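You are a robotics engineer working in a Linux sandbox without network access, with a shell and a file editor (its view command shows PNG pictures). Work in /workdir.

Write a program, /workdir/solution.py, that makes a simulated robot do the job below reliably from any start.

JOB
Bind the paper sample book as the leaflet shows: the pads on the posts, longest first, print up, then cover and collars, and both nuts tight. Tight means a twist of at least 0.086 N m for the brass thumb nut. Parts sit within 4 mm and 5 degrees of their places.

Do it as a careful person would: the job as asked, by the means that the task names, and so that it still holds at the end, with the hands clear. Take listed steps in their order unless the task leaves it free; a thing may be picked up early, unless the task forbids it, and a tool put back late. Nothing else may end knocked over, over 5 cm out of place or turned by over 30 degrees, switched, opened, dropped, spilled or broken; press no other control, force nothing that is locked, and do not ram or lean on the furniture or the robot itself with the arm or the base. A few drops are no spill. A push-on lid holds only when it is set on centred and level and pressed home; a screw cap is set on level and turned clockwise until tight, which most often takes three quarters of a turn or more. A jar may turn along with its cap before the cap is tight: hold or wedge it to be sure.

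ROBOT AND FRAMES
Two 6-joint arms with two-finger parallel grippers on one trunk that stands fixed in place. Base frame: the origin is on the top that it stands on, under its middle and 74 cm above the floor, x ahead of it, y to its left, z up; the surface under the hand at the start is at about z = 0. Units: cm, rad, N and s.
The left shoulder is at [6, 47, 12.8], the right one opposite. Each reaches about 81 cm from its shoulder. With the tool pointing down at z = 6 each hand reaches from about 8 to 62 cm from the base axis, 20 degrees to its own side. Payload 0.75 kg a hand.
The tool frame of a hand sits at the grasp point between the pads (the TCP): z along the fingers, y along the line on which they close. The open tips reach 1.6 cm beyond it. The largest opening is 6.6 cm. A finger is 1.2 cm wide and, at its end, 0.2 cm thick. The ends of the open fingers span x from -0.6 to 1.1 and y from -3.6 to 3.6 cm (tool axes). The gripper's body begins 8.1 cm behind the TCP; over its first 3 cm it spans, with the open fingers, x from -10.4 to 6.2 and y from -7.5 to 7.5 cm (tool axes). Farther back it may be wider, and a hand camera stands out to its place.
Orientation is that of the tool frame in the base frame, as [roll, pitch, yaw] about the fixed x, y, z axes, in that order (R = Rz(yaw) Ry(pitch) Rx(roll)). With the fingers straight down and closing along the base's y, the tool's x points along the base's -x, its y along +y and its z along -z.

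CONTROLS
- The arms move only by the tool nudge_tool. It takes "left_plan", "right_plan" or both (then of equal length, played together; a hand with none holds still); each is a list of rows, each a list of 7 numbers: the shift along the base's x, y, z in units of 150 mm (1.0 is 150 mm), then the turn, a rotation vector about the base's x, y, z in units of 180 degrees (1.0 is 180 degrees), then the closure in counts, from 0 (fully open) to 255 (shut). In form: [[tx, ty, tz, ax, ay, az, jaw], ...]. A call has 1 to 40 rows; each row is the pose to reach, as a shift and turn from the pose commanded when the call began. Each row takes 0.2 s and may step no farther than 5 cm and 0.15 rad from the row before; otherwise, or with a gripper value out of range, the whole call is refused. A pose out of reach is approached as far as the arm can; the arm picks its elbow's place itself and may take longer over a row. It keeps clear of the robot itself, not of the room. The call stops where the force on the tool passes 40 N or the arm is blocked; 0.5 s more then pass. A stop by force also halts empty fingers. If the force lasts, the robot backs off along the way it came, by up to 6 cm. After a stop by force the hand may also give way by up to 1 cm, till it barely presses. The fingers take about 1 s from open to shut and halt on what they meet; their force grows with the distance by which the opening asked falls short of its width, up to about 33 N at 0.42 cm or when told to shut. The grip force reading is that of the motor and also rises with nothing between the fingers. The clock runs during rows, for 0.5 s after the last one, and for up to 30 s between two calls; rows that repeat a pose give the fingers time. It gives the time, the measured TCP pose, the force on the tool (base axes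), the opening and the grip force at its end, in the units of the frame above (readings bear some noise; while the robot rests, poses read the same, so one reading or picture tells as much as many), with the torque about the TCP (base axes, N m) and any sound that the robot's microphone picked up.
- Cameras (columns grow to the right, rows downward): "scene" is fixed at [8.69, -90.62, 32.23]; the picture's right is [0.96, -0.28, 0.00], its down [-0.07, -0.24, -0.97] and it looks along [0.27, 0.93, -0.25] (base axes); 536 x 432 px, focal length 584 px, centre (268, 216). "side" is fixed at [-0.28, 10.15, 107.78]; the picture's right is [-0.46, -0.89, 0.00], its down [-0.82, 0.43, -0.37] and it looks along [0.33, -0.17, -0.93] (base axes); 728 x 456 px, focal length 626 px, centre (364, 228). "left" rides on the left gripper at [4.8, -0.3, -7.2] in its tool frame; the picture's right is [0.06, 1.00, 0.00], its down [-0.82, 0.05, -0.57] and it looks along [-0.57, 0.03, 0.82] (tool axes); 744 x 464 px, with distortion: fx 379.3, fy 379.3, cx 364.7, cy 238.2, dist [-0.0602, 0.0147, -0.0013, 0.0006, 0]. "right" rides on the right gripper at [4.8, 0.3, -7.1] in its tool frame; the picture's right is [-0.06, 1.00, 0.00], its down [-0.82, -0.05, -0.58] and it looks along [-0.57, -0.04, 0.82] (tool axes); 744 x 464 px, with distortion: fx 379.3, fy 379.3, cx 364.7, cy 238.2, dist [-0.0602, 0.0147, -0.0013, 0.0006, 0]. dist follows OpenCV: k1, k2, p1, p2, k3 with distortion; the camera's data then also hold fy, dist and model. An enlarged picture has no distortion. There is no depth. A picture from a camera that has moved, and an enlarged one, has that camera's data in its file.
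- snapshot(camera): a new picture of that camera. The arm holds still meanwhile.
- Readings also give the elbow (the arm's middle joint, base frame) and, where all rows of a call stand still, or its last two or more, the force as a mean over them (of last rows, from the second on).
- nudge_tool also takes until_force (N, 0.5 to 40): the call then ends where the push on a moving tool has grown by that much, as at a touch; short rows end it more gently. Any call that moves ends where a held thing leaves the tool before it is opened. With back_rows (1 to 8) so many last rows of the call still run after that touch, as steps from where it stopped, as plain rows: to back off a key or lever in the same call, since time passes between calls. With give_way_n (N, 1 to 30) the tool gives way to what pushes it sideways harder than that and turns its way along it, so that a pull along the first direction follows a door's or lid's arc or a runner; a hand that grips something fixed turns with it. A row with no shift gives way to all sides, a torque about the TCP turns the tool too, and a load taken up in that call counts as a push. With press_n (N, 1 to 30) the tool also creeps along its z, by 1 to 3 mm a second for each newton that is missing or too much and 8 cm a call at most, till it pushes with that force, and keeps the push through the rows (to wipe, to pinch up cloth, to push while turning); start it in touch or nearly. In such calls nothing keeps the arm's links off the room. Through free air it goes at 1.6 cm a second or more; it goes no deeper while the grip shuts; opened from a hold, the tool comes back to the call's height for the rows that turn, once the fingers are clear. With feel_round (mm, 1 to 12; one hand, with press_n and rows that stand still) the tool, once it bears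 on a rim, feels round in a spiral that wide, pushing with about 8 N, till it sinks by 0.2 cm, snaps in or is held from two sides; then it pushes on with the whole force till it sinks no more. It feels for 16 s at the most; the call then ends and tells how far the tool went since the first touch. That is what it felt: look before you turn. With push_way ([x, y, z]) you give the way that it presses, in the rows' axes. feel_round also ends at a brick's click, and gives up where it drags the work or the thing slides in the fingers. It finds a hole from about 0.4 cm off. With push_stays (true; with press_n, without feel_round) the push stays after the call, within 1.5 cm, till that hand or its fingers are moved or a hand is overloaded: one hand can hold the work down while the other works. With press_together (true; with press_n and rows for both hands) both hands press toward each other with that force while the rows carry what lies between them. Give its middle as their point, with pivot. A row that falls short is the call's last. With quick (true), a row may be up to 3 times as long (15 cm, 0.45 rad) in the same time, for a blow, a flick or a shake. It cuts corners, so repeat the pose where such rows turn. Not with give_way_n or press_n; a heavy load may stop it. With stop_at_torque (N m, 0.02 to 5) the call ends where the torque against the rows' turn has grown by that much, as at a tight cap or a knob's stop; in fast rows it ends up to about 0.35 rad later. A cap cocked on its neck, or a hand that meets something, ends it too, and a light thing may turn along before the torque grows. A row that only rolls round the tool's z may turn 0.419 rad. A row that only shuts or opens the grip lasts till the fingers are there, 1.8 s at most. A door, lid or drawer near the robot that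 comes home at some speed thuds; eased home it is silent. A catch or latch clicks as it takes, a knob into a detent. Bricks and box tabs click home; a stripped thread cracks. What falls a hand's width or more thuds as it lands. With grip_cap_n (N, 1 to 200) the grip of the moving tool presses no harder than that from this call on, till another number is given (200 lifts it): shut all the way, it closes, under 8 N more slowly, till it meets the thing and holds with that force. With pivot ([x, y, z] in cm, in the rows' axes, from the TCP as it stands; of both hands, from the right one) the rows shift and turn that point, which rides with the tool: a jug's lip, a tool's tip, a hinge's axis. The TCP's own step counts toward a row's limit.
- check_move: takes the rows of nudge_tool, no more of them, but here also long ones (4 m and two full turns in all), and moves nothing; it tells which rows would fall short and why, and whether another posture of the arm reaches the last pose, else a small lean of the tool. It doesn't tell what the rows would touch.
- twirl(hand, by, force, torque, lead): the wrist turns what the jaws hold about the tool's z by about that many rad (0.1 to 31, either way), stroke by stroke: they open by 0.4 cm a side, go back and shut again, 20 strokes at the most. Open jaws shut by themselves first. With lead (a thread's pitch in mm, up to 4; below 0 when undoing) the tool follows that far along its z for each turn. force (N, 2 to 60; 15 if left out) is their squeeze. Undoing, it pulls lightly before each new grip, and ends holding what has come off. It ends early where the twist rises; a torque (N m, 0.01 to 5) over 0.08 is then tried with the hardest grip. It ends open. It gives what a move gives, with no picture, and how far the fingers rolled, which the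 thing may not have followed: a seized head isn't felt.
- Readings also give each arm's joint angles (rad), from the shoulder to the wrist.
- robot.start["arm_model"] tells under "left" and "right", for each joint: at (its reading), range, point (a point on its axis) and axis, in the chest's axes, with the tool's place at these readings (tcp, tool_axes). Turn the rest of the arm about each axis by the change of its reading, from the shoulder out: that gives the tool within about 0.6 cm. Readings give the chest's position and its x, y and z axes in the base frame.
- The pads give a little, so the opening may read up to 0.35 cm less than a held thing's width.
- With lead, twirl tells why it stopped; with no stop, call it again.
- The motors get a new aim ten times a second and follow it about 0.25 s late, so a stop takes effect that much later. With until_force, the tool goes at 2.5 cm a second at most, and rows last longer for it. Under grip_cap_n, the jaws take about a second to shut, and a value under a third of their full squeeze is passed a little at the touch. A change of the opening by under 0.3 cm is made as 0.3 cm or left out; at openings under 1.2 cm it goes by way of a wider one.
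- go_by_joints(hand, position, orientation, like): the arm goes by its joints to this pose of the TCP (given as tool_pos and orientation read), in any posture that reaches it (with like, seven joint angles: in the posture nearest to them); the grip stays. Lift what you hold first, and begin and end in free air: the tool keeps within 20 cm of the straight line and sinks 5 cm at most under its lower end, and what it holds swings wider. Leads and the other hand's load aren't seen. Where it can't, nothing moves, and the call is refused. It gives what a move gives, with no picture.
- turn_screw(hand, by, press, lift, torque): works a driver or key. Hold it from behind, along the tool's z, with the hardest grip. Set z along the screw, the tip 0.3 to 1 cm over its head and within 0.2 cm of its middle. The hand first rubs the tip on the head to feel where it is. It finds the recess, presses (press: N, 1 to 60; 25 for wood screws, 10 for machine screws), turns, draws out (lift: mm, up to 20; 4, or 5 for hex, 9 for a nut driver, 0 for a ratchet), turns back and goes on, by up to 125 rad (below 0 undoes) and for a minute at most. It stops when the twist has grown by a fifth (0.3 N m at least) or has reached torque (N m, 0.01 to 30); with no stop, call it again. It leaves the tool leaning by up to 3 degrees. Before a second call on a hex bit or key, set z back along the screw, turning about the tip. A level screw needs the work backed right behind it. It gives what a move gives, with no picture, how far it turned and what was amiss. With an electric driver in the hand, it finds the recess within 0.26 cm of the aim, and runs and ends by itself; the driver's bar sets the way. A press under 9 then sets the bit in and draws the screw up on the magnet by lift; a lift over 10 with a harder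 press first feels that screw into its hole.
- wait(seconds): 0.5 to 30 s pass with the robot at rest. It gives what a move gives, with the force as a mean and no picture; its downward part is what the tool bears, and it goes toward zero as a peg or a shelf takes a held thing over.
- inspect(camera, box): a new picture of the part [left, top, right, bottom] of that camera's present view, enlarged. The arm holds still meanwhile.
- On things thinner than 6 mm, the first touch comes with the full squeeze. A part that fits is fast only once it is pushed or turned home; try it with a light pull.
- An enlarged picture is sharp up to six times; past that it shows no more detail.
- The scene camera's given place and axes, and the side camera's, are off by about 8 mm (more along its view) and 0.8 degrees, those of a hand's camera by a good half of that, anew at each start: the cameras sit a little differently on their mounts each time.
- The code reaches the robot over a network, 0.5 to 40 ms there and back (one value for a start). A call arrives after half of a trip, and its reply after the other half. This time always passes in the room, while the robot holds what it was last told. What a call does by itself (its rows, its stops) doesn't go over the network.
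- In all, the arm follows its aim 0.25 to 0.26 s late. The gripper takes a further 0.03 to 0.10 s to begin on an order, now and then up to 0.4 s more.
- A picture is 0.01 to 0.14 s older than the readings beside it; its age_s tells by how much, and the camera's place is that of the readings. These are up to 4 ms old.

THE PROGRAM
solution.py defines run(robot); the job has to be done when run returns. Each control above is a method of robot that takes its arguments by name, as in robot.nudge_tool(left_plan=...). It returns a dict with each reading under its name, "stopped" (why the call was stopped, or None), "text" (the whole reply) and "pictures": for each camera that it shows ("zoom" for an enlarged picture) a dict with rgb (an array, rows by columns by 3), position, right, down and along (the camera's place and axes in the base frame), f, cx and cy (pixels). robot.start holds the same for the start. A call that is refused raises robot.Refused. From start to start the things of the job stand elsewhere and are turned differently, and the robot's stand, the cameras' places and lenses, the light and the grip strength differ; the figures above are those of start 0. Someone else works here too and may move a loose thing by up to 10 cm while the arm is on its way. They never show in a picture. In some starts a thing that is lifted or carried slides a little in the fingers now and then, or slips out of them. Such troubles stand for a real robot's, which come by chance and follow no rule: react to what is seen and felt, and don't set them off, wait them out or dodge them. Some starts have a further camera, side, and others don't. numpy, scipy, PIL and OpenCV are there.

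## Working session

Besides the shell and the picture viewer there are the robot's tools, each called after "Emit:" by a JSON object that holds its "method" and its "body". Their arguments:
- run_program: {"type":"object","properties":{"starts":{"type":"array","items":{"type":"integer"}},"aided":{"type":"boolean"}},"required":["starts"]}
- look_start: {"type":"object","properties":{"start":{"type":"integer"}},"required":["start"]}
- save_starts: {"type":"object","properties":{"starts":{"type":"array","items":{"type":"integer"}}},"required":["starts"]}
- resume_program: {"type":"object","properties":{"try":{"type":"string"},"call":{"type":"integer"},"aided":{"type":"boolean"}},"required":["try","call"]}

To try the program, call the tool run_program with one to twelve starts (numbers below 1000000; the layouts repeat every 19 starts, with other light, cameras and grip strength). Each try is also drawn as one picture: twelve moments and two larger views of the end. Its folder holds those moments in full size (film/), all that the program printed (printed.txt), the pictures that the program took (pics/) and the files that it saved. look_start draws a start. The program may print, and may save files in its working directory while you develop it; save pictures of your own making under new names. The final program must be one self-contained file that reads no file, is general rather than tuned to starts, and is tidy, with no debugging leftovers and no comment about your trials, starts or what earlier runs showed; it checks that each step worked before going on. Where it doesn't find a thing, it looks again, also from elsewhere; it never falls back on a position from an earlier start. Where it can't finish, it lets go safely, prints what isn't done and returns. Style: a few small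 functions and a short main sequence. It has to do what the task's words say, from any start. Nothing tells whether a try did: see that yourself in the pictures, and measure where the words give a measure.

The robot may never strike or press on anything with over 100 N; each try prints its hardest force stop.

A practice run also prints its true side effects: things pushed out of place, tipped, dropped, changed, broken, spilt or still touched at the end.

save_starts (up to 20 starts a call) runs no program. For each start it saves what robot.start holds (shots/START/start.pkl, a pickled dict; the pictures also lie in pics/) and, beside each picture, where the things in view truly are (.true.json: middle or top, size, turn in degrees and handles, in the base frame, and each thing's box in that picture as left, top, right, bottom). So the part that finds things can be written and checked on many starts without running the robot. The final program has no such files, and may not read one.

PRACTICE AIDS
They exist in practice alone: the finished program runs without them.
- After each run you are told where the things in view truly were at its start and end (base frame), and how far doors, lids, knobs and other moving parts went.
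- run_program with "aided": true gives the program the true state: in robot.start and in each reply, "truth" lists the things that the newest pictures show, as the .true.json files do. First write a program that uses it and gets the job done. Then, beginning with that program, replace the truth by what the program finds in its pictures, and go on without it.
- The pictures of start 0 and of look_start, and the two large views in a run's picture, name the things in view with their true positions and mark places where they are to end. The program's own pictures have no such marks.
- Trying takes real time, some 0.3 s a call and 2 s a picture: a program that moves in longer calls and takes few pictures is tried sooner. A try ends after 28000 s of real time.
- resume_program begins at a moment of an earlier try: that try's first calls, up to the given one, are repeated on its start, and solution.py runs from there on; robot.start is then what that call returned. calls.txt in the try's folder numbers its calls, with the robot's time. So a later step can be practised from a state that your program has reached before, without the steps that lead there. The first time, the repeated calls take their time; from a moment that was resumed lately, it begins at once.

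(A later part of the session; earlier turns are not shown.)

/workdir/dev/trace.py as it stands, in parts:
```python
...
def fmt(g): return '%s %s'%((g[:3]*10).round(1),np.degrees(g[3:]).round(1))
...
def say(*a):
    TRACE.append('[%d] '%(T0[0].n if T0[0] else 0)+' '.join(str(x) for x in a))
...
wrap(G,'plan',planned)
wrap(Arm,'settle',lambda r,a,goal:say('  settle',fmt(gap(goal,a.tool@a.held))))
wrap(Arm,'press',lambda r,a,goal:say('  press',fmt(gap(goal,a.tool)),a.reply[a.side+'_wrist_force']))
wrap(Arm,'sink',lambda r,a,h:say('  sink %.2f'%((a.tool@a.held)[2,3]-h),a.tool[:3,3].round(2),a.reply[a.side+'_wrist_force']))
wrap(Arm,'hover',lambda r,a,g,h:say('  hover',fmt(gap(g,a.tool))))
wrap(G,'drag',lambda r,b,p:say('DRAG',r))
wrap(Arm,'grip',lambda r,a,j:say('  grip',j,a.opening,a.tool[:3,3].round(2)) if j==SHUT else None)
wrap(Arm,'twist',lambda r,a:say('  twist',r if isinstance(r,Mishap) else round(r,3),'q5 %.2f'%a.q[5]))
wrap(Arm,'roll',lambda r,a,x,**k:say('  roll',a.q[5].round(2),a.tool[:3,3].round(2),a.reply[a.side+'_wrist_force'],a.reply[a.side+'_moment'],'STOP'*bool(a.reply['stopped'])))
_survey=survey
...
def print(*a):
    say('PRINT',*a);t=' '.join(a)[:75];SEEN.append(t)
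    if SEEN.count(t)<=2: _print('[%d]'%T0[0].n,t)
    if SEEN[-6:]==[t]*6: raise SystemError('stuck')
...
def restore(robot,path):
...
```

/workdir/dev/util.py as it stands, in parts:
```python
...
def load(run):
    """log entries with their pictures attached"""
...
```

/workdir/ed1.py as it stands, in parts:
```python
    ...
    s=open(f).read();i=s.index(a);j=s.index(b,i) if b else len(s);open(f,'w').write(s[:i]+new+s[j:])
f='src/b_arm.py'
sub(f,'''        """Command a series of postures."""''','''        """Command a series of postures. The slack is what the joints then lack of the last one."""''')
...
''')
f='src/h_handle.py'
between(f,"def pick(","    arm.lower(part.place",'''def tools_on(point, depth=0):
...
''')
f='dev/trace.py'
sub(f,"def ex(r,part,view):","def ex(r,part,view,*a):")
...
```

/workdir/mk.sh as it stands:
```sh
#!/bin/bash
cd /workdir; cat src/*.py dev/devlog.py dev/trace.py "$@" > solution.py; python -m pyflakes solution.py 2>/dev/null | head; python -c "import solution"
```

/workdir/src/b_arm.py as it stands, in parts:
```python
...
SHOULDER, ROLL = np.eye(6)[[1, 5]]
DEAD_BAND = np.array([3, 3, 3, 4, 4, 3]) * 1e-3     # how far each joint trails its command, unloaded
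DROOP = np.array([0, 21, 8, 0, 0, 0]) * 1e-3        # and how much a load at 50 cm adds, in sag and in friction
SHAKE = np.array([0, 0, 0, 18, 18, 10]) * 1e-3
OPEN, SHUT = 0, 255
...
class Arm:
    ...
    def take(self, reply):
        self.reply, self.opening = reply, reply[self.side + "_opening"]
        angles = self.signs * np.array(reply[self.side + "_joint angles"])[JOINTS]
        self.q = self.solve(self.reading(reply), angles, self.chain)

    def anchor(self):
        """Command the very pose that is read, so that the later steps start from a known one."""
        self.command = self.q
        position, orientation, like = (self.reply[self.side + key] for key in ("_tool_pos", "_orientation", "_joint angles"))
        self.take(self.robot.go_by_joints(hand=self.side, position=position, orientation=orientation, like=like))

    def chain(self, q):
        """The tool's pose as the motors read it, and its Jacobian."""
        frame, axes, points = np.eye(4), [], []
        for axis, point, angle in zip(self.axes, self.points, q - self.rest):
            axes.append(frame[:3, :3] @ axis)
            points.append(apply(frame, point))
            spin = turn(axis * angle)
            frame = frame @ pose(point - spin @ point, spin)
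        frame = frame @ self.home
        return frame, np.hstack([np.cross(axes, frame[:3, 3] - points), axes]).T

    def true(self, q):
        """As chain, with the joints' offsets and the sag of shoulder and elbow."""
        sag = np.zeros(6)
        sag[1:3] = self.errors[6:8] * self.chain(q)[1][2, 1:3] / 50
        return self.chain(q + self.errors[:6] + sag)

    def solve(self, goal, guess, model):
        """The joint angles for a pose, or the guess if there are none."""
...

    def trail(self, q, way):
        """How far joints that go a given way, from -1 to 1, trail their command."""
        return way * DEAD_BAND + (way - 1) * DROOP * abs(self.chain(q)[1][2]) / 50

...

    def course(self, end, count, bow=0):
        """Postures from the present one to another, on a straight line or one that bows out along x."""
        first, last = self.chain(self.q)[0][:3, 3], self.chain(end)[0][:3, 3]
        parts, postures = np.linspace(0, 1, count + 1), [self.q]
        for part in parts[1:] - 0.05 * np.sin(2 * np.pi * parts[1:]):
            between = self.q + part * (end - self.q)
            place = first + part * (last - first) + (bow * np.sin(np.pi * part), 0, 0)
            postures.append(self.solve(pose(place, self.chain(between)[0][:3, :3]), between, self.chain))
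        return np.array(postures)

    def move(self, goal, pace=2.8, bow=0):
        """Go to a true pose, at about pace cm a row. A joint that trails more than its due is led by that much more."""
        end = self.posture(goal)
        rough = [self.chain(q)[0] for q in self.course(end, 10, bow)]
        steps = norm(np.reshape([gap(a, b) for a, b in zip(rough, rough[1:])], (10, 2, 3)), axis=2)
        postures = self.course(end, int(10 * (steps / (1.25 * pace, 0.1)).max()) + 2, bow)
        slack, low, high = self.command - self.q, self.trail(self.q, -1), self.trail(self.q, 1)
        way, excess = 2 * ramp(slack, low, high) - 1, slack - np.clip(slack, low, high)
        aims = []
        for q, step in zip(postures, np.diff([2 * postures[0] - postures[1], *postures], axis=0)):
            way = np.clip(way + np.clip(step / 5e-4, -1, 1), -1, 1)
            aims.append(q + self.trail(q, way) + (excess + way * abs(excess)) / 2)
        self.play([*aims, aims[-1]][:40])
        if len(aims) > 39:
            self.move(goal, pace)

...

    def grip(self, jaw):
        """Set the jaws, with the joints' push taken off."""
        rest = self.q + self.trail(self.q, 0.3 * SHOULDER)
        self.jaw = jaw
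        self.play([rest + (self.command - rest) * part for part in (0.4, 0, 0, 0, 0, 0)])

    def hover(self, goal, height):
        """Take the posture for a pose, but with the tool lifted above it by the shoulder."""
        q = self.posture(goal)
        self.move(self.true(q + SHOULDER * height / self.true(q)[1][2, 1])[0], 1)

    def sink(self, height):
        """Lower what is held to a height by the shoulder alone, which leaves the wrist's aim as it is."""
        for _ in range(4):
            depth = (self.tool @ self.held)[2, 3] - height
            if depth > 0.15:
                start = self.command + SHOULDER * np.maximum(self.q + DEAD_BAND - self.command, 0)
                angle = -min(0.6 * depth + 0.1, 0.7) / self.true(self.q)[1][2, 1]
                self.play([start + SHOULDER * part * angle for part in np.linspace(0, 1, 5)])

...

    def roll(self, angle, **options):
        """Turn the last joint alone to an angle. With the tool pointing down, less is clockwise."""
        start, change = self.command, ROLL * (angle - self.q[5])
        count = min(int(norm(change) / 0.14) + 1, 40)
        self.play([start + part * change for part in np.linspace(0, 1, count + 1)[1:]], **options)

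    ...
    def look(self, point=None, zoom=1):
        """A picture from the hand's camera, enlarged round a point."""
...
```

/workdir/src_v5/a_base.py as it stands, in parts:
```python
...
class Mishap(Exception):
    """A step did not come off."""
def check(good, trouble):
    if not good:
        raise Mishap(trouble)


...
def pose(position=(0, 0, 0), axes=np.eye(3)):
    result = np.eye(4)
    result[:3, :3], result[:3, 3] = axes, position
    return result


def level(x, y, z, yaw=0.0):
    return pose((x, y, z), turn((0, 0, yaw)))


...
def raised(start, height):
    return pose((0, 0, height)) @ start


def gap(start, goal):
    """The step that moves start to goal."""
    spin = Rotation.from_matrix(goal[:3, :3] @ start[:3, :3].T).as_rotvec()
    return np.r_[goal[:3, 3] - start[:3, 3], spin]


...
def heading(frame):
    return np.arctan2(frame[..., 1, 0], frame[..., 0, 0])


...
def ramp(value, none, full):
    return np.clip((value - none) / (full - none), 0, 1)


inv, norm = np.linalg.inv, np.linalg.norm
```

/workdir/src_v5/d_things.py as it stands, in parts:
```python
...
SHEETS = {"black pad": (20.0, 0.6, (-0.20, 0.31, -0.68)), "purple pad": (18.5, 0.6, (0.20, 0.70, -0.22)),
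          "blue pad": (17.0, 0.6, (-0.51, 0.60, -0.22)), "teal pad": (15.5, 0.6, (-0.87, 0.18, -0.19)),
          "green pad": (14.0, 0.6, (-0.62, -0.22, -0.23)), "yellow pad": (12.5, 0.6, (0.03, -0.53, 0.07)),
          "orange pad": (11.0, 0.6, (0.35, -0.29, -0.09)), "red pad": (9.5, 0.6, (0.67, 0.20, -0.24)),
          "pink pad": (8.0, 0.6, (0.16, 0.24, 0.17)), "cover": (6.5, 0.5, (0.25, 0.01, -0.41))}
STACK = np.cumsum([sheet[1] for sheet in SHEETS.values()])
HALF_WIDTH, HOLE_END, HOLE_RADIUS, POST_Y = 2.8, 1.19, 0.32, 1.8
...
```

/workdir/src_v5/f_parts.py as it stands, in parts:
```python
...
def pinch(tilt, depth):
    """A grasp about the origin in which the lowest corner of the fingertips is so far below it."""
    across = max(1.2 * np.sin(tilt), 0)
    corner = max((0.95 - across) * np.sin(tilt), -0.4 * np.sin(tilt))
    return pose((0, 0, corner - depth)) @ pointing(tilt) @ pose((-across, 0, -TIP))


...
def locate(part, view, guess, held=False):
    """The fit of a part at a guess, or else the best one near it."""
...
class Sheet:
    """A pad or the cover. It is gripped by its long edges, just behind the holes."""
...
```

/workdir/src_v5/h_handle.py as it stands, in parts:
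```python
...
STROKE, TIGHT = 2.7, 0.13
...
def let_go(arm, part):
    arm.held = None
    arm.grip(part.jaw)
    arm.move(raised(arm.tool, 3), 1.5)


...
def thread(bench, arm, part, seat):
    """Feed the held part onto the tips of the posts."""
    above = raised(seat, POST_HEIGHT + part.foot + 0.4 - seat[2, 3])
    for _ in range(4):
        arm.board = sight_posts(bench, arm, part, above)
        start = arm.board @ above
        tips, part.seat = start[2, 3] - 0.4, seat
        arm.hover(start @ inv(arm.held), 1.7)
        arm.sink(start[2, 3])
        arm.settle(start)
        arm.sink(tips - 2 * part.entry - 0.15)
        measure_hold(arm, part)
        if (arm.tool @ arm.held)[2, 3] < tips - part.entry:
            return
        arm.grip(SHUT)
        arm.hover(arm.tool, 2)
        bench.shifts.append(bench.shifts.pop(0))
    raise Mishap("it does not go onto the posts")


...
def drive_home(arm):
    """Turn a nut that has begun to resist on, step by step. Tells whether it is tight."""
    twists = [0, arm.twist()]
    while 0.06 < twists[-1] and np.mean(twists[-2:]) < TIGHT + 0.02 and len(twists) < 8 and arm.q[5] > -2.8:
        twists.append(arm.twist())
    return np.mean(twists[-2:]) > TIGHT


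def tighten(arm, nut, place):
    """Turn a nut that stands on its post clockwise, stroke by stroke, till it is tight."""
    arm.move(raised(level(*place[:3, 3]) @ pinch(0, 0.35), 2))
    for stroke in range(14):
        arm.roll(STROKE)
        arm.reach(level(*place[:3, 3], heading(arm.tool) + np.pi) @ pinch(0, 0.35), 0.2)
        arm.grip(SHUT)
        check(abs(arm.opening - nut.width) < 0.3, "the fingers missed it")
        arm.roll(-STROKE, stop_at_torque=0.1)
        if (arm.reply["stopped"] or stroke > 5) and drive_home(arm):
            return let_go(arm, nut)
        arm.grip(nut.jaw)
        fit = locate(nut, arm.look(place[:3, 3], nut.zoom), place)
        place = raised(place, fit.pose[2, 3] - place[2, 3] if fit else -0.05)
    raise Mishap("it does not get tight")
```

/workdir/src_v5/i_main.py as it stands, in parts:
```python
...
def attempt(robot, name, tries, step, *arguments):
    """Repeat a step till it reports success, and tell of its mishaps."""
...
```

```bash
cd /workdir && awk '/PLAN nut/{f=1} f' runs/029_start90/trace.txt | cut -c1-140 | sed 's/  */ /g' | head -50; python - <<'E'
import numpy as np
np.set_printoptions(precision=2,suppress=True,linewidth=200)
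M=np.load('runs/029_start90/moves.npy')
for m in M:
    if 470<=m[0]<=516: print(int(m[0]),m[1:4],'z',m[7].round(1),'dq',(1e3*m[8:14]).round(),'slack',(1e3*m[14:20]).round(),'el',m[22].round(2))
E
```

```text
[444] PLAN nut right from [34.9 -6.6 0.6] 90.0 tilt 0.0 to [40.4 -1.7 8.1] 0.0 True
[447] fit ok 0.87 [-0. 0.8 1.3] [-0. -0. 0.] at [34.91 -6.52 0.68]
[449] fit ok 0.63 [ 0.2 -0.2 0.2] [ 0. -0. 0.] at [34.93 -6.53 0.7 ]
[451] press [ 1.3 -1.2 0.6] [ 0.4 0.5 -0. ] [0.1, 0.1, 8.2]
[452] grip 255 1.37 [35.22 -6.8 1.78]
[454] held ok 0.56 [-0.1 -2.7 5.2] [0.2 0.1 0. ] at [35.36 -6.71 5.49]
[458] posts ok 0.88 [ 0.1 -0.3 0.4] [-0. 0. 0.1] at [40.44 -0. 1.21]
[458] held ok 1.00 [ 2.3 0.1 -4.1] [ 0.3 -0.2 -0. ] at [41.75 -1.77 11.11]
[459] hover [ 1.1 0.8 23.1] [ 3. -3. -0.]
[462] sink -0.12 [40.34 -1.7 10.37] [1.8, 2.7, 2.4]
[471] settle [-0.1 0.1 -6.3] [ 0.5 -0.8 0.1]
[472] sink -0.01 [40.26 -1.81 9.67] [-7.0, -9.0, 3.2]
[473] held ok 1.00 [-0.5 0. 0.6] [ 0.2 -0.4 -0. ] at [40.41 -1.81 8.77]
[474] roll -2.69 [40.31 -1.77 9.66] [-7.9, -11.1, 1.5] [0.01, -0.21, 0.04] 
[479] fit ok 1.00 [-0.6 -0.1 0.8] [ 0. -0. -0.] at [40.38 -1.81 8.74]
[481] roll 2.7 [40.63 -2.07 11.79] [-8.9, -10.8, -2.4] [0.07, -0.11, -0.03] 
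[486] grip 255 1.37 [40.57 -1.71 10.19]
[487] roll -2.7 [40.37 -1.62 10.07] [-6.2, -3.1, -0.3] [0.07, -0.06, 0.02] 
[489] fit ok 0.98 [-1. 0.3 -0.9] [-0. -0. 0.] at [40.34 -1.77 8.65]
[490] roll 2.7 [40.63 -1.63 10.68] [2.3, 2.9, 2.0] [-0.1, 0.13, 0.01] 
[495] grip 255 0.0 [40.74 -1.82 12.41]
[495] PRINT nut: the fingers missed it
[500] fit ok 0.97 [-0.8 -0.4 0.3] [ 0. -0. -0.] at [40.36 -1.85 8.69]
[502] roll 2.7 [40.71 -2.04 11.73] [-7.3, -9.8, -3.5] [0.09, -0.01, 0.03] 
[507] grip 255 1.33 [40.54 -1.78 10.26]
[508] roll -2.7 [40.4 -1.65 9.99] [-10.6, -10.8, -6.6] [0.14, -0.11, 0.04] 
[510] fit ok 0.93 [-0.9 0.1 -1. ] [-0. 0. -0.] at [40.35 -1.8 8.59]
[511] roll 2.7 [40.68 -1.66 10.52] [-6.5, -9.1, -2.0] [0.08, -0.05, 0.01] 
[516] grip 255 0.0 [40.6 -1.62 12.72]
[516] PRINT nut: the fingers missed it
[521] fit ok 0.97 [-0.7 -0.2 -0.6] [ 0. -0. -0.] at [40.37 -1.83 8.6 ]
[523] roll 2.7 [40.64 -1.96 11.61] [-0.2, -0.2, 2.3] [-0.09, 0.11, 0.03] 
[528] grip 255 0.0 [40.64 -1.68 12.32]
[528] PRINT nut: the fingers missed it
[533] fit ok 0.97 [-0.7 -0.4 -0.5] [ 0. -0. -0.] at [40.37 -1.85 8.61]
[535] roll 2.7 [40.73 -2.05 11.62] [-9.3, -11.6, -2.7] [0.14, -0.09, -0.01] 
[539] grip 255 1.37 [40.34 -1.86 10.19]
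[540] roll -2.7 [40.29 -1.76 9.95] [-8.8, -8.2, -6.2] [0.12, -0.15, -0.02] 
[542] fit ok 0.90 [-0.9 0.1 -1. ] [-0. -0. 0.] at [40.34 -1.79 8.5 ]
[543] roll 2.7 [40.59 -1.91 10.64] [-9.1, -11.6, -2.1] [0.14, -0.06, 0.0] 
[548] grip 255 1.41 [40.29 -1.91 9.98]
[549] roll -2.7 [40.34 -1.72 9.62] [-3.3, -1.1, -2.3] [0.08, -0.1, 0.02] 
[551] fit ok 0.83 [-0.8 0.3 -0.8] [-0. -0. 0.] at [40.36 -1.77 8.43]
[552] roll 2.7 [40.66 -1.77 10.32] [-5.4, -9.4, -1.9] [0.06, -0.08, -0.03] 
[557] grip 255 0.0 [40.52 -1.58 12.4 ]
[557] PRINT nut: the fingers missed it
[562] fit ok 0.98 [-1. -0.4 -1.7] [ 0. -0. -0.] at [40.34 -1.84 8.49]
[564] roll 2.7 [40.72 -1.96 11.55] [-5.2, -6.9, -1.5] [0.11, -0.08, 0.02] 
[569] grip 255 1.37 [40.49 -1.75 9.91]
[570] roll -2.69 [40.37 -1.62 9.74] [-6.4, -4.0, 0.4] [-0.12, 0.06, -0.01] 
476 [-0.04 -0.16 -2.2 ] z 13.4 dq [   0.  -95.  153.    2. -108.    0.] slack [ -0. -80.  69.  -6. -56.  -4.] el 0.68
477 [ 0.01 -0.1  -0.04] z 12.2 dq [  2. -43.  48.  -1. -35.   1.] slack [ -2. -74.  55.  -5. -47.  -5.] el 0.73
478 [ 0.05 -0.06  0.05] z 13.6 dq [ -63.  -80.  110.  167.  -94. 1752.] slack [ -2. -49.  11.  -2.  -7.   3.] el 0.84
480 [ 0.21 -0.11 -0.01] z 12.0 dq [  69.   93. -128. -176.  103.   68.] slack [ 0.  0. -8. -8.  2. -1.] el 0.71
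482 [0.1  0.15 0.4 ] z 10.0 dq [ -8.   3.  41.   6. -48.  -4.] slack [ -7. -56.  75.   8. -62.  -7.] el 0.69
483 [-0.02 -0.12 -0.83] z 10.0 dq [ -0.   0.  40.   4. -24.  -0.] slack [ -8. -62.  59.   7. -50. -11.] el 0.73
484 [-0.06  0.26  1.93] z 10.0 dq [ -3.  -3. -86.  -6.  65. -10.] slack [ -6. -65.  57.   1. -49.  -4.] el 0.65
485 [ 0.21 -0.06 -0.04] z 10.0 dq [  6.   3.  60.   3. -49.   7.] slack [ -1. -71.  66.   6. -53.   3.] el 0.71
491 [-0.05 -0.22 -1.31] z 9.9 dq [   0.  -59.  183.    2. -132.    2.] slack [ -7. -59.  55.   4. -45.  -7.] el 0.75
492 [-0.02  0.13  1.83] z 9.9 dq [  -3.   -2. -100.    1.   78.   -3.] slack [ -6. -65.  58.   1. -55.  -7.] el 0.65
493 [ 0.2  -0.05 -0.68] z 9.9 dq [  7.   0.  83.  -6. -75.   0.] slack [ -2. -71.  46.   1. -38.  -7.] el 0.73
494 [0.25 0.02 1.98] z 9.9 dq [ -2.  -3. -83.   7.  71.  -2.] slack [ -6. -73.  58.   2. -51.  -6.] el 0.65
497 [ 0.24  0.11 -1.75] z 16.0 dq [  2. -63.  78.   0. -68.   1.] slack [  -4. -100.  103.    1.  -74.   -3.] el 0.59
499 [-0.05  0.14 -0.17] z 13.6 dq [ -21.   54.  -87.   33.   58. -529.] slack [ -3.  -3. -10.  -7.   5.  -6.] el 0.79
499 [-0.05  0.14 -0.17] z 13.6 dq [  -79.   -88.   202.   183.  -141. -3646.] slack [ -3.  -3. -10.  -7.   5.  -6.] el 0.79
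501 [ 0.14 -0.08 -0.05] z 11.9 dq [  72.   65.  -82. -181.   66.   69.] slack [  2.  -1.  -7. -12.   0.   3.] el 0.71
503 [ 0.   -0.11 -0.94] z 9.9 dq [ -7.   0.  91.   5. -78.   1.] slack [-11. -63.  61.  10. -54. -13.] el 0.73
504 [-0.04  0.07  1.22] z 9.9 dq [ -6.  -2. -69.   9.  58. -13.] slack [ -8. -74.  47.   8. -48. -11.] el 0.66
505 [ 0.34 -0.1   0.28] z 9.9 dq [  9.  -9.  48.  -7. -47.  10.] slack [ -4. -75.  60.   0. -53.  -4.] el 0.7
506 [ 0.33 -0.09 -0.02] z 9.9 dq [ -0.  -1.  11.   0. -11.  -2.] slack [-11. -76.  61.   8. -48. -10.] el 0.72
512 [-0.02 -0.2  -1.23] z 9.8 dq [  -2.  -58.  174.    5. -126.    2.] slack [ -7. -61.  57.   4. -45.  -8.] el 0.74
513 [0.07 0.25 2.27] z 9.8 dq [  -3.   -3. -111.   -1.   81.   -3.] slack [ -6. -67.  73.   2. -60.  -9.] el 0.63
514 [ 0.12 -0.16 -0.88] z 9.8 dq [  4.   2. 102.   4. -77.  -9.] slack [  1. -74.  58.   1. -47.  -3.] el 0.73
515 [0.21 0.21 2.17] z 9.8 dq [ -0.  -1. -99.  -7.  73.  10.] slack [ -5. -80.  71.   0. -55.  -0.] el 0.63
```

```bash
cd /workdir && awk '/PLAN nut/{f=1} f' runs/029_start95/trace.txt | cut -c1-140 | sed 's/  */ /g' | head -50; python - <<'E'
import numpy as np,pickle
np.set_printoptions(precision=2,suppress=True,linewidth=200)
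M=np.load('runs/029_start95/moves.npy')
for m in M:
    if 440<=m[0]<=480: print(int(m[0]),m[1:4],'z',m[7].round(1),'dq',(1e3*m[8:14]).round(),'slack',(1e3*m[14:20]).round(),'el',m[22].round(2))
L=pickle.load(open('runs/029_start95/log.pkl','rb'))
print([(e['n'],e['rep']['stopped'][:60]) for e in L if e['rep'].get('stopped')][:4])
import collections
C=collections.Counter(l[:50] for e in L if e['name']=='nudge_tool' for l in e['rep']['text'].split('\n') if not l.startswith(('left_','right_','time','chest')))
print(C.most_common(12))
E
```

```text
[373] PLAN nut right from [ 41.4 -45.1 0.5] -15.0 tilt 0.0 to [40.8 -1.8 8.1] 0.0 True
[376] fit ok 1.00 [-0.3 -0.3 1.3] [ 0. 0. -0.] at [ 41.39 -45.14 0.67]
[378] fit ok 0.98 [0.1 0.1 1. ] [-0. 0. 0.] at [ 41.4 -45.13 0.77]
[380] press [-0.8 -0.6 -0.8] [-0.2 0.1 -0.1] [0.8, -1.1, 10.1]
[381] grip 255 1.39 [ 41.33 -45.04 1.71]
[383] held ok 1.00 [ 0. -0. -0.2] [0. 0.1 0. ] at [ 41.34 -45.15 4.66]
[386] posts ok 0.89 [-0.3 0.1 0.1] [ 0. 0. -0.7] at [ 4.078e+01 -4.000e-02 1.050e+00]
[386] held ok 1.00 [-0.1 0. 0.4] [ 0.1 -0.3 0. ] at [41.76 -1.79 10.57]
[387] hover [-0.8 0.3 14.1] [ 3.8 -2.7 0. ]
[389] sink -0.37 [40.43 -1.87 9.9 ] [-3.3, -4.3, 2.8]
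[390] settle [-0.3 0.2 -7.1] [ 2. -2. 0.]
[390] sink 0.10 [40.62 -1.85 9.56] [-1.5, -1.4, 2.4]
[391] held ok 1.00 [ 0.2 -0. 0.3] [-0.3 -0. -0. ] at [40.75 -1.85 8.64]
[392] roll -2.69 [40.67 -1.8 9.53] [-8.0, -10.1, -2.7] [0.12, -0.13, 0.04] 
[396] fit ok 0.97 [-0.4 0.1 1.4] [-0. -0. -0.] at [40.72 -1.82 8.64]
[398] roll 2.7 [40.75 -1.86 11.41] [-8.5, -10.7, -1.6] [0.1, -0.04, 0.0] 
[401] grip 255 1.39 [40.73 -1.81 10. ]
[402] roll -2.7 [40.68 -1.85 9.89] [-3.6, -5.2, -0.4] [0.08, -0.03, 0.01] 
[404] fit ok 0.85 [-0.6 0.7 -1.4] [-0. -0. -0.] at [40.71 -1.77 8.5 ]
[405] roll 2.69 [40.69 -1.88 9.76] [-5.1, -6.6, -2.0] [0.07, -0.01, -0.01] 
[410] grip 255 1.34 [40.79 -1.82 9.36]
[411] roll -2.7 [40.73 -1.97 9.27] [0.7, 0.7, -0.3] [-0.13, 0.17, -0.01] 
[413] fit ok 0.80 [ 0.1 0.8 -0.5] [-0. -0. 0.] at [40.78 -1.76 8.45]
[414] roll 2.69 [40.63 -2.03 9.11] [-6.2, -8.7, -2.7] [0.11, -0.11, 0.0] 
[416] grip 255 1.41 [40.7 -1.86 9.67]
[417] roll -2.69 [40.65 -1.85 9.52] [-3.2, -4.7, -0.2] [0.2, -0.11, 0.05] 
[419] fit ok 0.83 [-0.5 0.7 -0.9] [-0. -0. -0.] at [40.72 -1.77 8.36]
[420] roll 2.69 [40.64 -1.93 9.27] [1.7, 2.4, 1.2] [-0.12, 0.08, 0.0] 
[425] grip 255 1.39 [40.72 -1.75 9.73]
[426] roll -2.69 [40.67 -1.71 9.65] [3.1, 2.4, 9.4] [-0.1, 0.19, 0.01] 
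[428] fit ok 0.83 [-0.2 1. -0.5] [-0. -0. 0.] at [40.74 -1.73 8.31]
[429] roll 2.7 [40.7 -1.75 9.46] [-2.7, -4.2, -0.9] [0.1, -0.01, -0.04] 
[434] grip 255 1.41 [40.61 -1.88 9.23]
[435] roll -2.69 [40.61 -1.95 9.15] [-5.8, -7.6, 0.2] [0.25, -0.03, 0.01] 
[437] fit ok 0.57 [ 0.3 0.6 -0.7] [-0. 0. 0.] at [40.79 -1.77 8.24]
[438] roll 2.7 [40.58 -1.98 9.01] [-5.5, -8.3, -1.8] [0.16, -0.08, -0.04] 
[443] grip 255 1.41 [40.54 -1.9 8.78]
[444] roll -2.7 [40.62 -1.97 8.75] [-2.5, -3.6, 0.0] [0.11, -0.07, 0.05] 
[446] fit ok 0.65 [-0.2 1.3 -0.6] [-0. 0. -0.] at [40.74 -1.71 8.18]
[447] roll 2.7 [40.51 -1.93 8.59] [-3.1, -4.1, -0.9] [0.09, -0.08, -0.02] 
[452] grip 255 1.39 [40.84 -1.74 9.72]
[453] roll -0.75 [40.51 -1.74 9.64] [2.9, 5.0, 3.7] [-0.15, 0.08, -0.05] STOP
[459] twist 0.072 q5 -0.93
[465] twist 0.06 q5 -1.14
[467] fit ok 0.82 [0.7 1.2 0.5] [-0. -0. -0.] at [40.84 -1.72 8.23]
[468] roll 2.7 [40.46 -1.55 11.5 ] [-7.7, -11.8, -2.5] [0.17, -0.09, -0.04] 
[473] grip 255 0.0 [40.85 -1.38 15.61]
[473] PRINT nut: the fingers missed it
[478] fit ok 0.95 [ 0.3 0.9 -2.3] [-0. -0. -0.] at [40.79 -1.75 8.27]
[480] roll 2.7 [40.75 -1.79 11.36] [2.4, 2.1, 2.2] [-0.14, 0.13, 0.0] 
440 [-0.   -0.01 -0.41] z 9.5 dq [  1.  -9.  15.  -5. -16.   1.] slack [  2. -57.   1.  -3.  -7.   1.] el 0.72
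441 [ 0.04 -0.07  0.3 ] z 9.5 dq [-1. -8. -8.  5. 10. -1.] slack [ -4. -55.  -6.   2.  -4.  -4.] el 0.71
442 [-0.16 -0.04 -0.67] z 9.5 dq [ -1.   9.  15.  -5. -11.  -1.] slack [-3. -4. -6. -1. -1. -3.] el 0.73
448 [-0.14 -0.06 -0.12] z 9.4 dq [ 2. -8. -9. -2.  8.  2.] slack [  4. -49. -20.  -3.   3.   6.] el 0.72
449 [ 0.26  0.09 -0.05] z 9.4 dq [  2.   8. -17.   6.  -4.  -0.] slack [  3.  -3. -10.  -1.  -1.   7.] el 0.71
450 [-0.18 -0.18 -0.28] z 9.4 dq [-2. -6. 19. -4.  8.  5.] slack [ -2. -51.  -6.  -4.  -1.   3.] el 0.73
451 [0.11 0.09 0.28] z 9.4 dq [  2.  -0. -17.  -2.  -3.  -3.] slack [  2. -51.  -4.  -3.  -6.  -4.] el 0.71
469 [-0.49 -0.21 -0.98] z 9.5 dq [   4.  -91.  273.   -3. -204.   19.] slack [   9.  -69.  125.   -7. -110.   -7.] el 0.78
470 [ 0.24 -0.05  0.99] z 9.5 dq [   8.   86. -229.    2.  169.   -1.] slack [   6.  -65.  149.  -12. -125.  -17.] el 0.56
471 [-0.01 -0.17 -1.02] z 9.5 dq [  -1.  -61.  183.   -2. -144.  -10.] slack [  -4.  -71.  127.  -14. -109.  -17.] el 0.74
472 [0.02 0.5  5.01] z 9.5 dq [  -4.   21. -240.   -8.  172.   -2.] slack [  -1.  -98.  206.   -8. -153.  -15.] el 0.5
475 [-0.08 -0.04 -0.42] z 18.3 dq [   0. -152.  209.   -3. -130.    3.] slack [ -0. -57.   2.   1.  -9.  -8.] el 0.51
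477 [-0.14  0.04  0.06] z 13.6 dq [  -9.   15.   -5.   22.   10. -522.] slack [  1.   4. -32.  -2.  18.  -8.] el 0.78
477 [-0.14  0.04  0.06] z 13.6 dq [  -65.   -66.   271.   178.  -191. -3674.] slack [  1.   4. -32.  -2.  18.  -8.] el 0.78
479 [-0.12  0.07 -0.01] z 11.5 dq [  67.   65.  -60. -178.   41.   76.] slack [  6.   2. -30.  -6.  16.  -1.] el 0.72
[(453, 'stopped in row 27 (right hand): the torque grew by the amoun'), (485, 'stopped in row 3 (right hand): the torque grew by the amount'), (536, 'stopped in row 18 (right hand): the torque grew by the amoun'), (597, 'stopped in row 3 (right hand): the torque grew by the amount')]
[("right joints allow a turn about the tool's z of: [", 975), ("left joints allow a turn about the tool's z of: [4", 89), ("left joints allow a turn about the tool's z of: [3", 43), ('stopped in row 3 (right hand): the torque grew by ', 12), ("left joints allow a turn about the tool's z of: [2", 10), ('stopped in row 1 (right hand): the held thing left', 8), ('right hand out of reach, approached as far as the ', 3), ('stopped in row 4 (right hand): the torque grew by ', 3), ('stopped in row 27 (right hand): the torque grew by', 1), ('stopped in row 18 (right hand): the torque grew by', 1), ('stopped in row 6 (right hand): the held thing left', 1)]
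```

```bash
cd /workdir && cat > an52.py <<'E'
import numpy as np,pickle,sys
np.set_printoptions(precision=1,suppress=True,linewidth=200)
for run in sys.argv[1:]:
    M=np.load(run+'/moves.npy');L=pickle.load(open(run+'/log.pkl','rb'))
    for side in(0,1):
        s=['right','left'][side]
        first=min([e['n'] for e in L if s in (e['rep'].get('stopped') or '')]+[9999]) if '029' in run else 9999
        m=M[(M[:,23]==side)&(M[:,0]>4)&(M[:,0]<first)&(M[:,7]>3.2)&(M[:,22]>0.9)]
        out=[]
        for j in range(6):
            for sg in(1,-1):
                k=m[sg*m[:,8+j]>0.008]
                if len(k)<5: continue
                v=1e3*k[:,14+j]
                if j in(1,2) and sg<0:
                    A=np.c_[np.ones(len(k)),k[:,19+j]/50];c=np.linalg.lstsq(A,v,rcond=None)[0]
                    out.append('j%d- %.0f%+.0f*L(@%.2f:%.0f)~%.0f'%(j,*c,A[:,1].mean(),v.mean(),(v-A@c).std()))
                else: out.append('j%d%s %.0f~%.0f'%(j,'+-'[sg<0],np.median(v),v.std()))
        print(run[5:],s,len(m),' '.join(out))
E
python an52.py runs/029_start9[015]
```

```text
029_start90 right 11 j0+ 2~5 j1+ -2~3 j2+ 2~3 j3+ 1~2 j4- -4~3 j5- -5~7
029_start90 left 8 j4- -4~4
029_start91 right 89 j0+ 7~5 j0- -2~4 j1+ -11~8 j1- -5-47*L(@0.66:-37)~6 j2+ 7~9 j2- -42+69*L(@0.57:-3)~10 j3+ 2~4 j3- -4~4 j4+ 3~7 j4- -5~7 j5+ 4~6 j5- 0~6
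029_start91 left 27 j0+ 5~5 j0- -4~2 j1+ -1~6 j1- -1-42*L(@0.65:-28)~3 j2+ 3~6 j2- -22+18*L(@0.57:-12)~8 j3+ 3~2 j3- -2~2 j4+ 1~5 j4- -7~6 j5+ 1~5 j5- -3~6
029_start95 right 69 j0+ 3~2 j0- -4~2 j1+ -2~4 j1- -4-39*L(@0.84:-38)~7 j2+ 2~5 j2- -15+4*L(@0.60:-13)~5 j3+ 1~3 j3- -1~3 j4+ 3~4 j4- -6~5 j5+ 2~4 j5- -2~4
029_start95 left 69 j0+ 3~2 j0- -2~3 j1+ -3~4 j1- -3-41*L(@0.83:-37)~3 j2+ 3~4 j2- -11-1*L(@0.62:-12)~5 j3+ 1~3 j3- -2~3 j4+ 3~6 j4- -7~4 j5+ 1~4 j5- -2~4
```

```bash
cd /workdir && cat > ed2.py <<'E'
from dev.sub import sub
def between(f,a,b,new):
    s=open(f).read();i=s.index(a);j=s.index(b,i) if b else len(s);open(f,'w').write(s[:i]+new+s[j:])
f='src/b_arm.py'
between(f,'DEAD_BAND =','SHAKE =','''FORTH = np.array([3, -2, 3, 2, 3, 2]) * 1e-3        # how far a joint's command leads it as its angle grows,
BACK = np.array([3, 3, 3, 2, 6, 2]) * -1e-3         # and as it shrinks,
DROOP = np.array([0, 41, 16, 0, 0, 0]) * -1e-3      # with this much more for lifting the hand at 50 cm
AT_EASE = np.array([0.5, 0.65, 0.45, 0.5, 0.5, 0.5])
''')
between(f,'    def anchor(self','    def chain(self','''    def anchor(self):
        """Command the present posture outright, so that the later steps start from a known pose."""
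        self.command = self.q + self.lead(self.q, AT_EASE)
        tool = self.chain(self.command)[0]
        self.take(self.robot.go_by_joints(hand=self.side, position=tool[:3, 3].tolist(), like=self.reply[self.side + "_joint angles"],
                                          orientation=Rotation.from_matrix(tool[:3, :3]).as_euler("xyz").tolist()))

''')
between(f,'    def trail(self','    def course(self','''    def lead(self, q, way):
        """By how much friction makes joints lack their command: way is 0 going back, 1 going forth, else at rest."""
        return way * FORTH + (1 - way) * (BACK + DROOP * abs(self.chain(q)[1][2]) / 50)

    def play(self, aims, **options):
        """Command a series of postures. Tells whether the twist that it was to stop at came."""
        here = self.chain(self.command)[0]
        rows = [[*map(float, gap(here, self.chain(aim)[0]) / np.repeat([15, np.pi], 3)), self.jaw] for aim in aims]
        self.take(self.robot.nudge_tool(**{self.side + "_plan": rows}, **options))
        self.command, stopped = aims[-1], self.reply["stopped"]
        if stopped:
            self.command = self.q
            self.anchor()
            check("torque" in stopped, stopped)
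        return bool(stopped)

''')
between(f,'        slack, low, high = self.command','        self.play([*aims','''        slack, low, high = self.command - self.q, self.lead(self.q, 0), self.lead(self.q, 1)
        way, aims = ramp(slack, low, high), []
        for q, step in zip(postures, np.diff([2 * postures[0] - postures[1], *postures], axis=0)):
            way = np.clip(way + step / 1e-3, 0, 1)
            aims.append(q + self.lead(q, way) + way * np.maximum(slack - high, 0) + (1 - way) * np.minimum(slack - low, 0))
''')
between(f,'    def grip(self','    def hover(self','''    def grip(self, jaw, relax=True):
        """Set the jaws, as a rule with the joints' push taken off."""
        rest = self.q + self.lead(self.q, AT_EASE) if relax else self.command
        self.jaw = jaw
        self.play([rest + (self.command - rest) * part for part in (0.4, 0, 0, 0, 0, 0)])

''')
between(f,'    def sink(self','    def roll(self','''    def sink(self, frame, height):
        """Lower a frame on the tool to a height by the shoulder alone, which leaves the wrist's aim as it is."""
        for _ in range(4):
            depth = (self.tool @ frame)[2, 3] - height
            if depth > 0.15:
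                start = self.command + SHOULDER * np.maximum(self.q + FORTH - self.command, 0)
                angle = -min(0.6 * depth + 0.1, 0.7) / self.true(self.q)[1][2, 1]
                self.play([start + SHOULDER * part * angle for part in np.linspace(0, 1, 5)])

    def settle(self, frame, goal):
        """Bring a frame on the tool over a goal with the wrist's joints, shaken free of their friction."""
        for _ in range(10):
            tool, joints = self.true(self.q)
            miss = gap(tool @ frame, goal)[[0, 1, 5]]
            if norm(miss * (1, 1, 1.8)) < 0.04:
                break
            joints[:3] += np.cross(joints[3:].T, tool[:3, :3] @ frame[:3, 3]).T
            aim = self.command + np.r_[0, 0, 0, np.linalg.solve(joints[[0, 1, 5], 3:], miss)]
            self.play([aim + part * SHAKE for part in (1, -0.75, 0.55, -0.4, 0.25, -0.1, 0)])

''')
sub(f,"        self.play([start + part * change for","        return self.play([start + part * change for")
f='src/h_handle.py'
sub(f,"arm.sink(start[2, 3])","arm.sink(arm.held, start[2, 3])")
sub(f,"arm.settle(start)","arm.settle(arm.held, start)")
sub(f,"arm.sink(tips","arm.sink(arm.held, tips")
between(f,'def tighten(',None,'''def straddle(arm, place):
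    """Bring the open fingers round a nut on its post, unless they are there."""
    grasp = pinch(0, 0.3)
    for _ in range(3):
        goal = level(*place[:3, 3], heading(arm.tool @ inv(grasp)))
        if norm(gap(arm.tool @ inv(grasp), goal)[:3]) < 0.33:
            break
        arm.hover(goal @ grasp, 1.3)
        arm.settle(inv(grasp), goal)
        arm.sink(inv(grasp), goal[2, 3])
        arm.grip(arm.jaw)


def tighten(arm, nut, place):
    """Turn a nut that stands on its post clockwise, stroke by stroke, till it is tight."""
    arm.move(raised(level(*place[:3, 3]) @ pinch(0, 0.3), 2))
    for stroke in range(14):
        arm.roll(STROKE)
        straddle(arm, place)
        arm.grip(SHUT, relax=False)
        check(abs(arm.opening - nut.width) < 0.3, "the fingers missed it")
        if (arm.roll(-STROKE, stop_at_torque=0.1) or stroke > 5) and drive_home(arm):
            return let_go(arm, nut)
        arm.grip(nut.jaw, relax=False)
        fit = locate(nut, arm.look(place[:3, 3], nut.zoom), place)
        place = raised(place, fit.pose[2, 3] - place[2, 3] if fit else -0.05)
    raise Mishap("it does not get tight")
''')
f='dev/trace.py'
sub(f,"lambda r,a,goal:say('  settle',fmt(gap(goal,a.tool@a.held)))","lambda r,a,fr,goal:say('  settle',fmt(gap(goal,a.tool@fr)))")
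sub(f,"lambda r,a,h:say('  sink %.2f'%((a.tool@a.held)[2,3]-h)","lambda r,a,fr,h:say('  sink %.2f'%((a.tool@fr)[2,3]-h)")
sub(f,"lambda r,a,j:say('  grip'","lambda r,a,j,**k:say('  grip'")
sub(f,"'STOP'*bool(a.reply['stopped'])","'STOP'*(r is True)")
E
python ed2.py; head -c 300 src/i_main.py; tail -5 src/h_handle.py; grep -n "trail\|DEAD" src/*.py; ls runs/029_start95/state* runs/029_start90/state*; cat dev/test5.py
```

```text
# ---------------------------------------------------------------- the job

def fetch(bench, part):
    """Bring a part from wherever it lies onto the posts, or else a stage nearer to them."""
    if part.place is None:
        part.place = part.find(bench, sure=True)
    if part.place is None:
              return let_go(arm, nut)
        arm.grip(nut.jaw, relax=False)
        fit = locate(nut, arm.look(place[:3, 3], nut.zoom), place)
        place = raised(place, fit.pose[2, 3] - place[2, 3] if fit else -0.05)
    raise Mishap("it does not get tight")
src/b_arm.py:149:        """Go to a true pose, at about pace cm a row. A joint that trails more than its due is led by that much more."""
runs/029_start90/state_0045.pkl
runs/029_start90/state_0377.pkl
runs/029_start90/state_0412.pkl
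runs/029_start90/state_0441.pkl
runs/029_start95/state_0306.pkl
runs/029_start95/state_0339.pkl
runs/029_start95/state_0370.pkl

ROLL=np.eye(6)[5]
def roll(arm,angle,step=0.14,**o):
    base=arm.q+arm.slack
    n=min(40,int(abs(angle-arm.q[5])/step)+1)
    arm.play([base+ROLL*(angle-arm.q[5])*(k+1)/n for k in range(n)],**o)
def main(robot):
    bench,st=restore(robot,'/workdir/st40_nut.pkl')
    arm=bench.arms[0];part=Nut();place=arm.tool@arm.held;arm.slack=arm.trail(arm.q,1)*SHOULDER
    def note(t): say(t,arm.tool[:3,3].round(2),np.degrees(np.arccos(-arm.tool[2,2])).round(1),arm.q[5].round(2),arm.reply['left_wrist_force'],arm.reply['left_moment'],arm.opening,arm.reply['time'],arm.reply['text'].split('chest axes')[1].split('\n')[1:])
    for k in range(8):
        try: roll(arm,-2.7,stop_at_torque=0.1)
        except Mishap as m:
            note('STOP');keep(robot,bench=bench,place=place);break
        note('turned')
        arm.grip(150);note('open')
        f=part.fit(arm.look(place[:3,3],3),place)
        if f: place=raised(place,f.pose[2,3]-place[2,3])
        roll(arm,2.7);note('back')
        goal=level(*place[:3,3],heading(arm.tool)+np.pi)@pointing()@pose((0,0,-1.25))
        arm.reach(goal,0.2);note('centred')
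        arm.grip(SHUT);note('shut')
```

```bash
cd /workdir && python - <<'E'
from dev.sub import sub
sub('src/b_arm.py','''            self.command = self.q
            self.anchor()''','''            self.anchor()''')
E
cat > dev/rest.py <<'E'

def main(robot):
    """go on from a saved state"""
    bench,st=restore(robot,STATE)
    parts=[Sheet(name,[pose((0,0,top))]) for name,top in zip(SHEETS,STACK)]
    for kind,height in((Collar,.3),(Nut,1.2)):
        seats=[pose((0,y,STACK[-1]+height)) for y in(-POST_Y,POST_Y)];parts+=[kind(seats),kind(seats)]
    while parts[0].name!=st['name']: parts.pop(0)
    if parts[0].is_round and len(st['seats'])==1: parts.pop(0);parts[0].seats[:]=st['seats']
    parts=parts[:globals().get('COUNT',99)]
    while parts and attempt(robot,parts[0].name,8,install,bench,parts[0]): parts.pop(0)
    attempt(robot,'hands',3,withdraw,bench.arms,bench,parts)
    print('left',str(len(parts)))
E
cat > res.sh <<'E'
#!/bin/bash
# res.sh state.pkl [extra files]
cd /workdir; s=$1; shift; echo "STATE='/workdir/$s'" > /tmp/state.py; ./mk.sh /tmp/state.py dev/rest.py "$@"
E
chmod +x res.sh; ./res.sh runs/029_start95/state_0370.pkl
```

```text
(no output)
```

Emit:
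{"method": "resume_program", "body": {"try": "029_start95", "call": 370}}

```text
start 95: the program ran to its end; ended at 1216 s after 333 calls; force stops 0; side effects: none; picture: runs/030_start95/film.png
truly, at the start (base frame, cm): black sample pad middle [32.1, -36.9, 1.7], turned -86.0 degrees; purple sample pad middle [35.9, 43.2, 1.7], turned -106.0 degrees; blue sample pad middle [31.2, 26.6, 1.7], turned -106.0 degrees; teal sample pad middle [30.9, -19.7, 1.7], turned -86.0 degrees; green sample pad middle [33.5, 34.9, 1.7], turned -106.0 degrees; yellow sample pad middle [30.3, -11.2, 1.7], turned -86.0 degrees; orange sample pad middle [31.5, -28.3, 1.7], turned -86.0 degrees; red sample pad middle [28.8, 18.3, 1.7], turned -106.0 degrees; pink sample pad middle [46.6, 23.1, 1.7], turned -90.0 degrees; leather cover middle [46.6, 14.5, 1.7], turned -90.0 degrees; steel collar middle [46.6, -6.0, 0.3], turned -32.0 degrees; steel collar middle [15.8, -6.3, 0.3], turned -169.0 degrees; brass thumb nut middle [50.4, -6.5, 0.6], turned -52.0 degrees; brass thumb nut middle [41.1, -45.1, 0.6], turned -133.0 degrees; back board middle [31.3, 0.0, 4.4], turned -90.0 degrees; ribbed rest middle [46.6, 18.8, 0.7], turned -90.0 degrees
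truly, at the end (base frame, cm): black sample pad middle [31.7, -0.2, 1.3], turned -89.0 degrees; purple sample pad middle [32.4, 0.0, 1.9], turned -90.0 degrees; blue sample pad middle [33.2, 0.1, 2.5], turned -91.0 degrees; teal sample pad middle [33.9, -0.1, 3.1], turned -90.0 degrees; green sample pad middle [34.7, 0.0, 3.7], turned -90.0 degrees; yellow sample pad middle [35.4, -0.1, 4.3], turned -90.0 degrees; orange sample pad middle [36.2, -0.1, 4.9], turned -89.0 degrees; red sample pad middle [37.0, 0.1, 5.5], turned -92.0 degrees; pink sample pad middle [37.7, 0.0, 6.1], turned -90.0 degrees; leather cover middle [38.5, 0.0, 6.6], turned -91.0 degrees; steel collar middle [40.6, 1.8, 7.2], turned -100.0 degrees; steel collar middle [40.6, -1.7, 7.2], turned 165.0 degrees; brass thumb nut middle [40.5, 1.9, 8.1], turned -60.0 degrees; brass thumb nut middle [40.5, -1.7, 8.1], turned 167.0 degrees; ribbed rest middle [32.3, 30.7, 0.7], turned -106.0 degrees; ribbed rest middle [31.2, -24.1, 0.7], turned -86.0 degrees
[333] left 0
```

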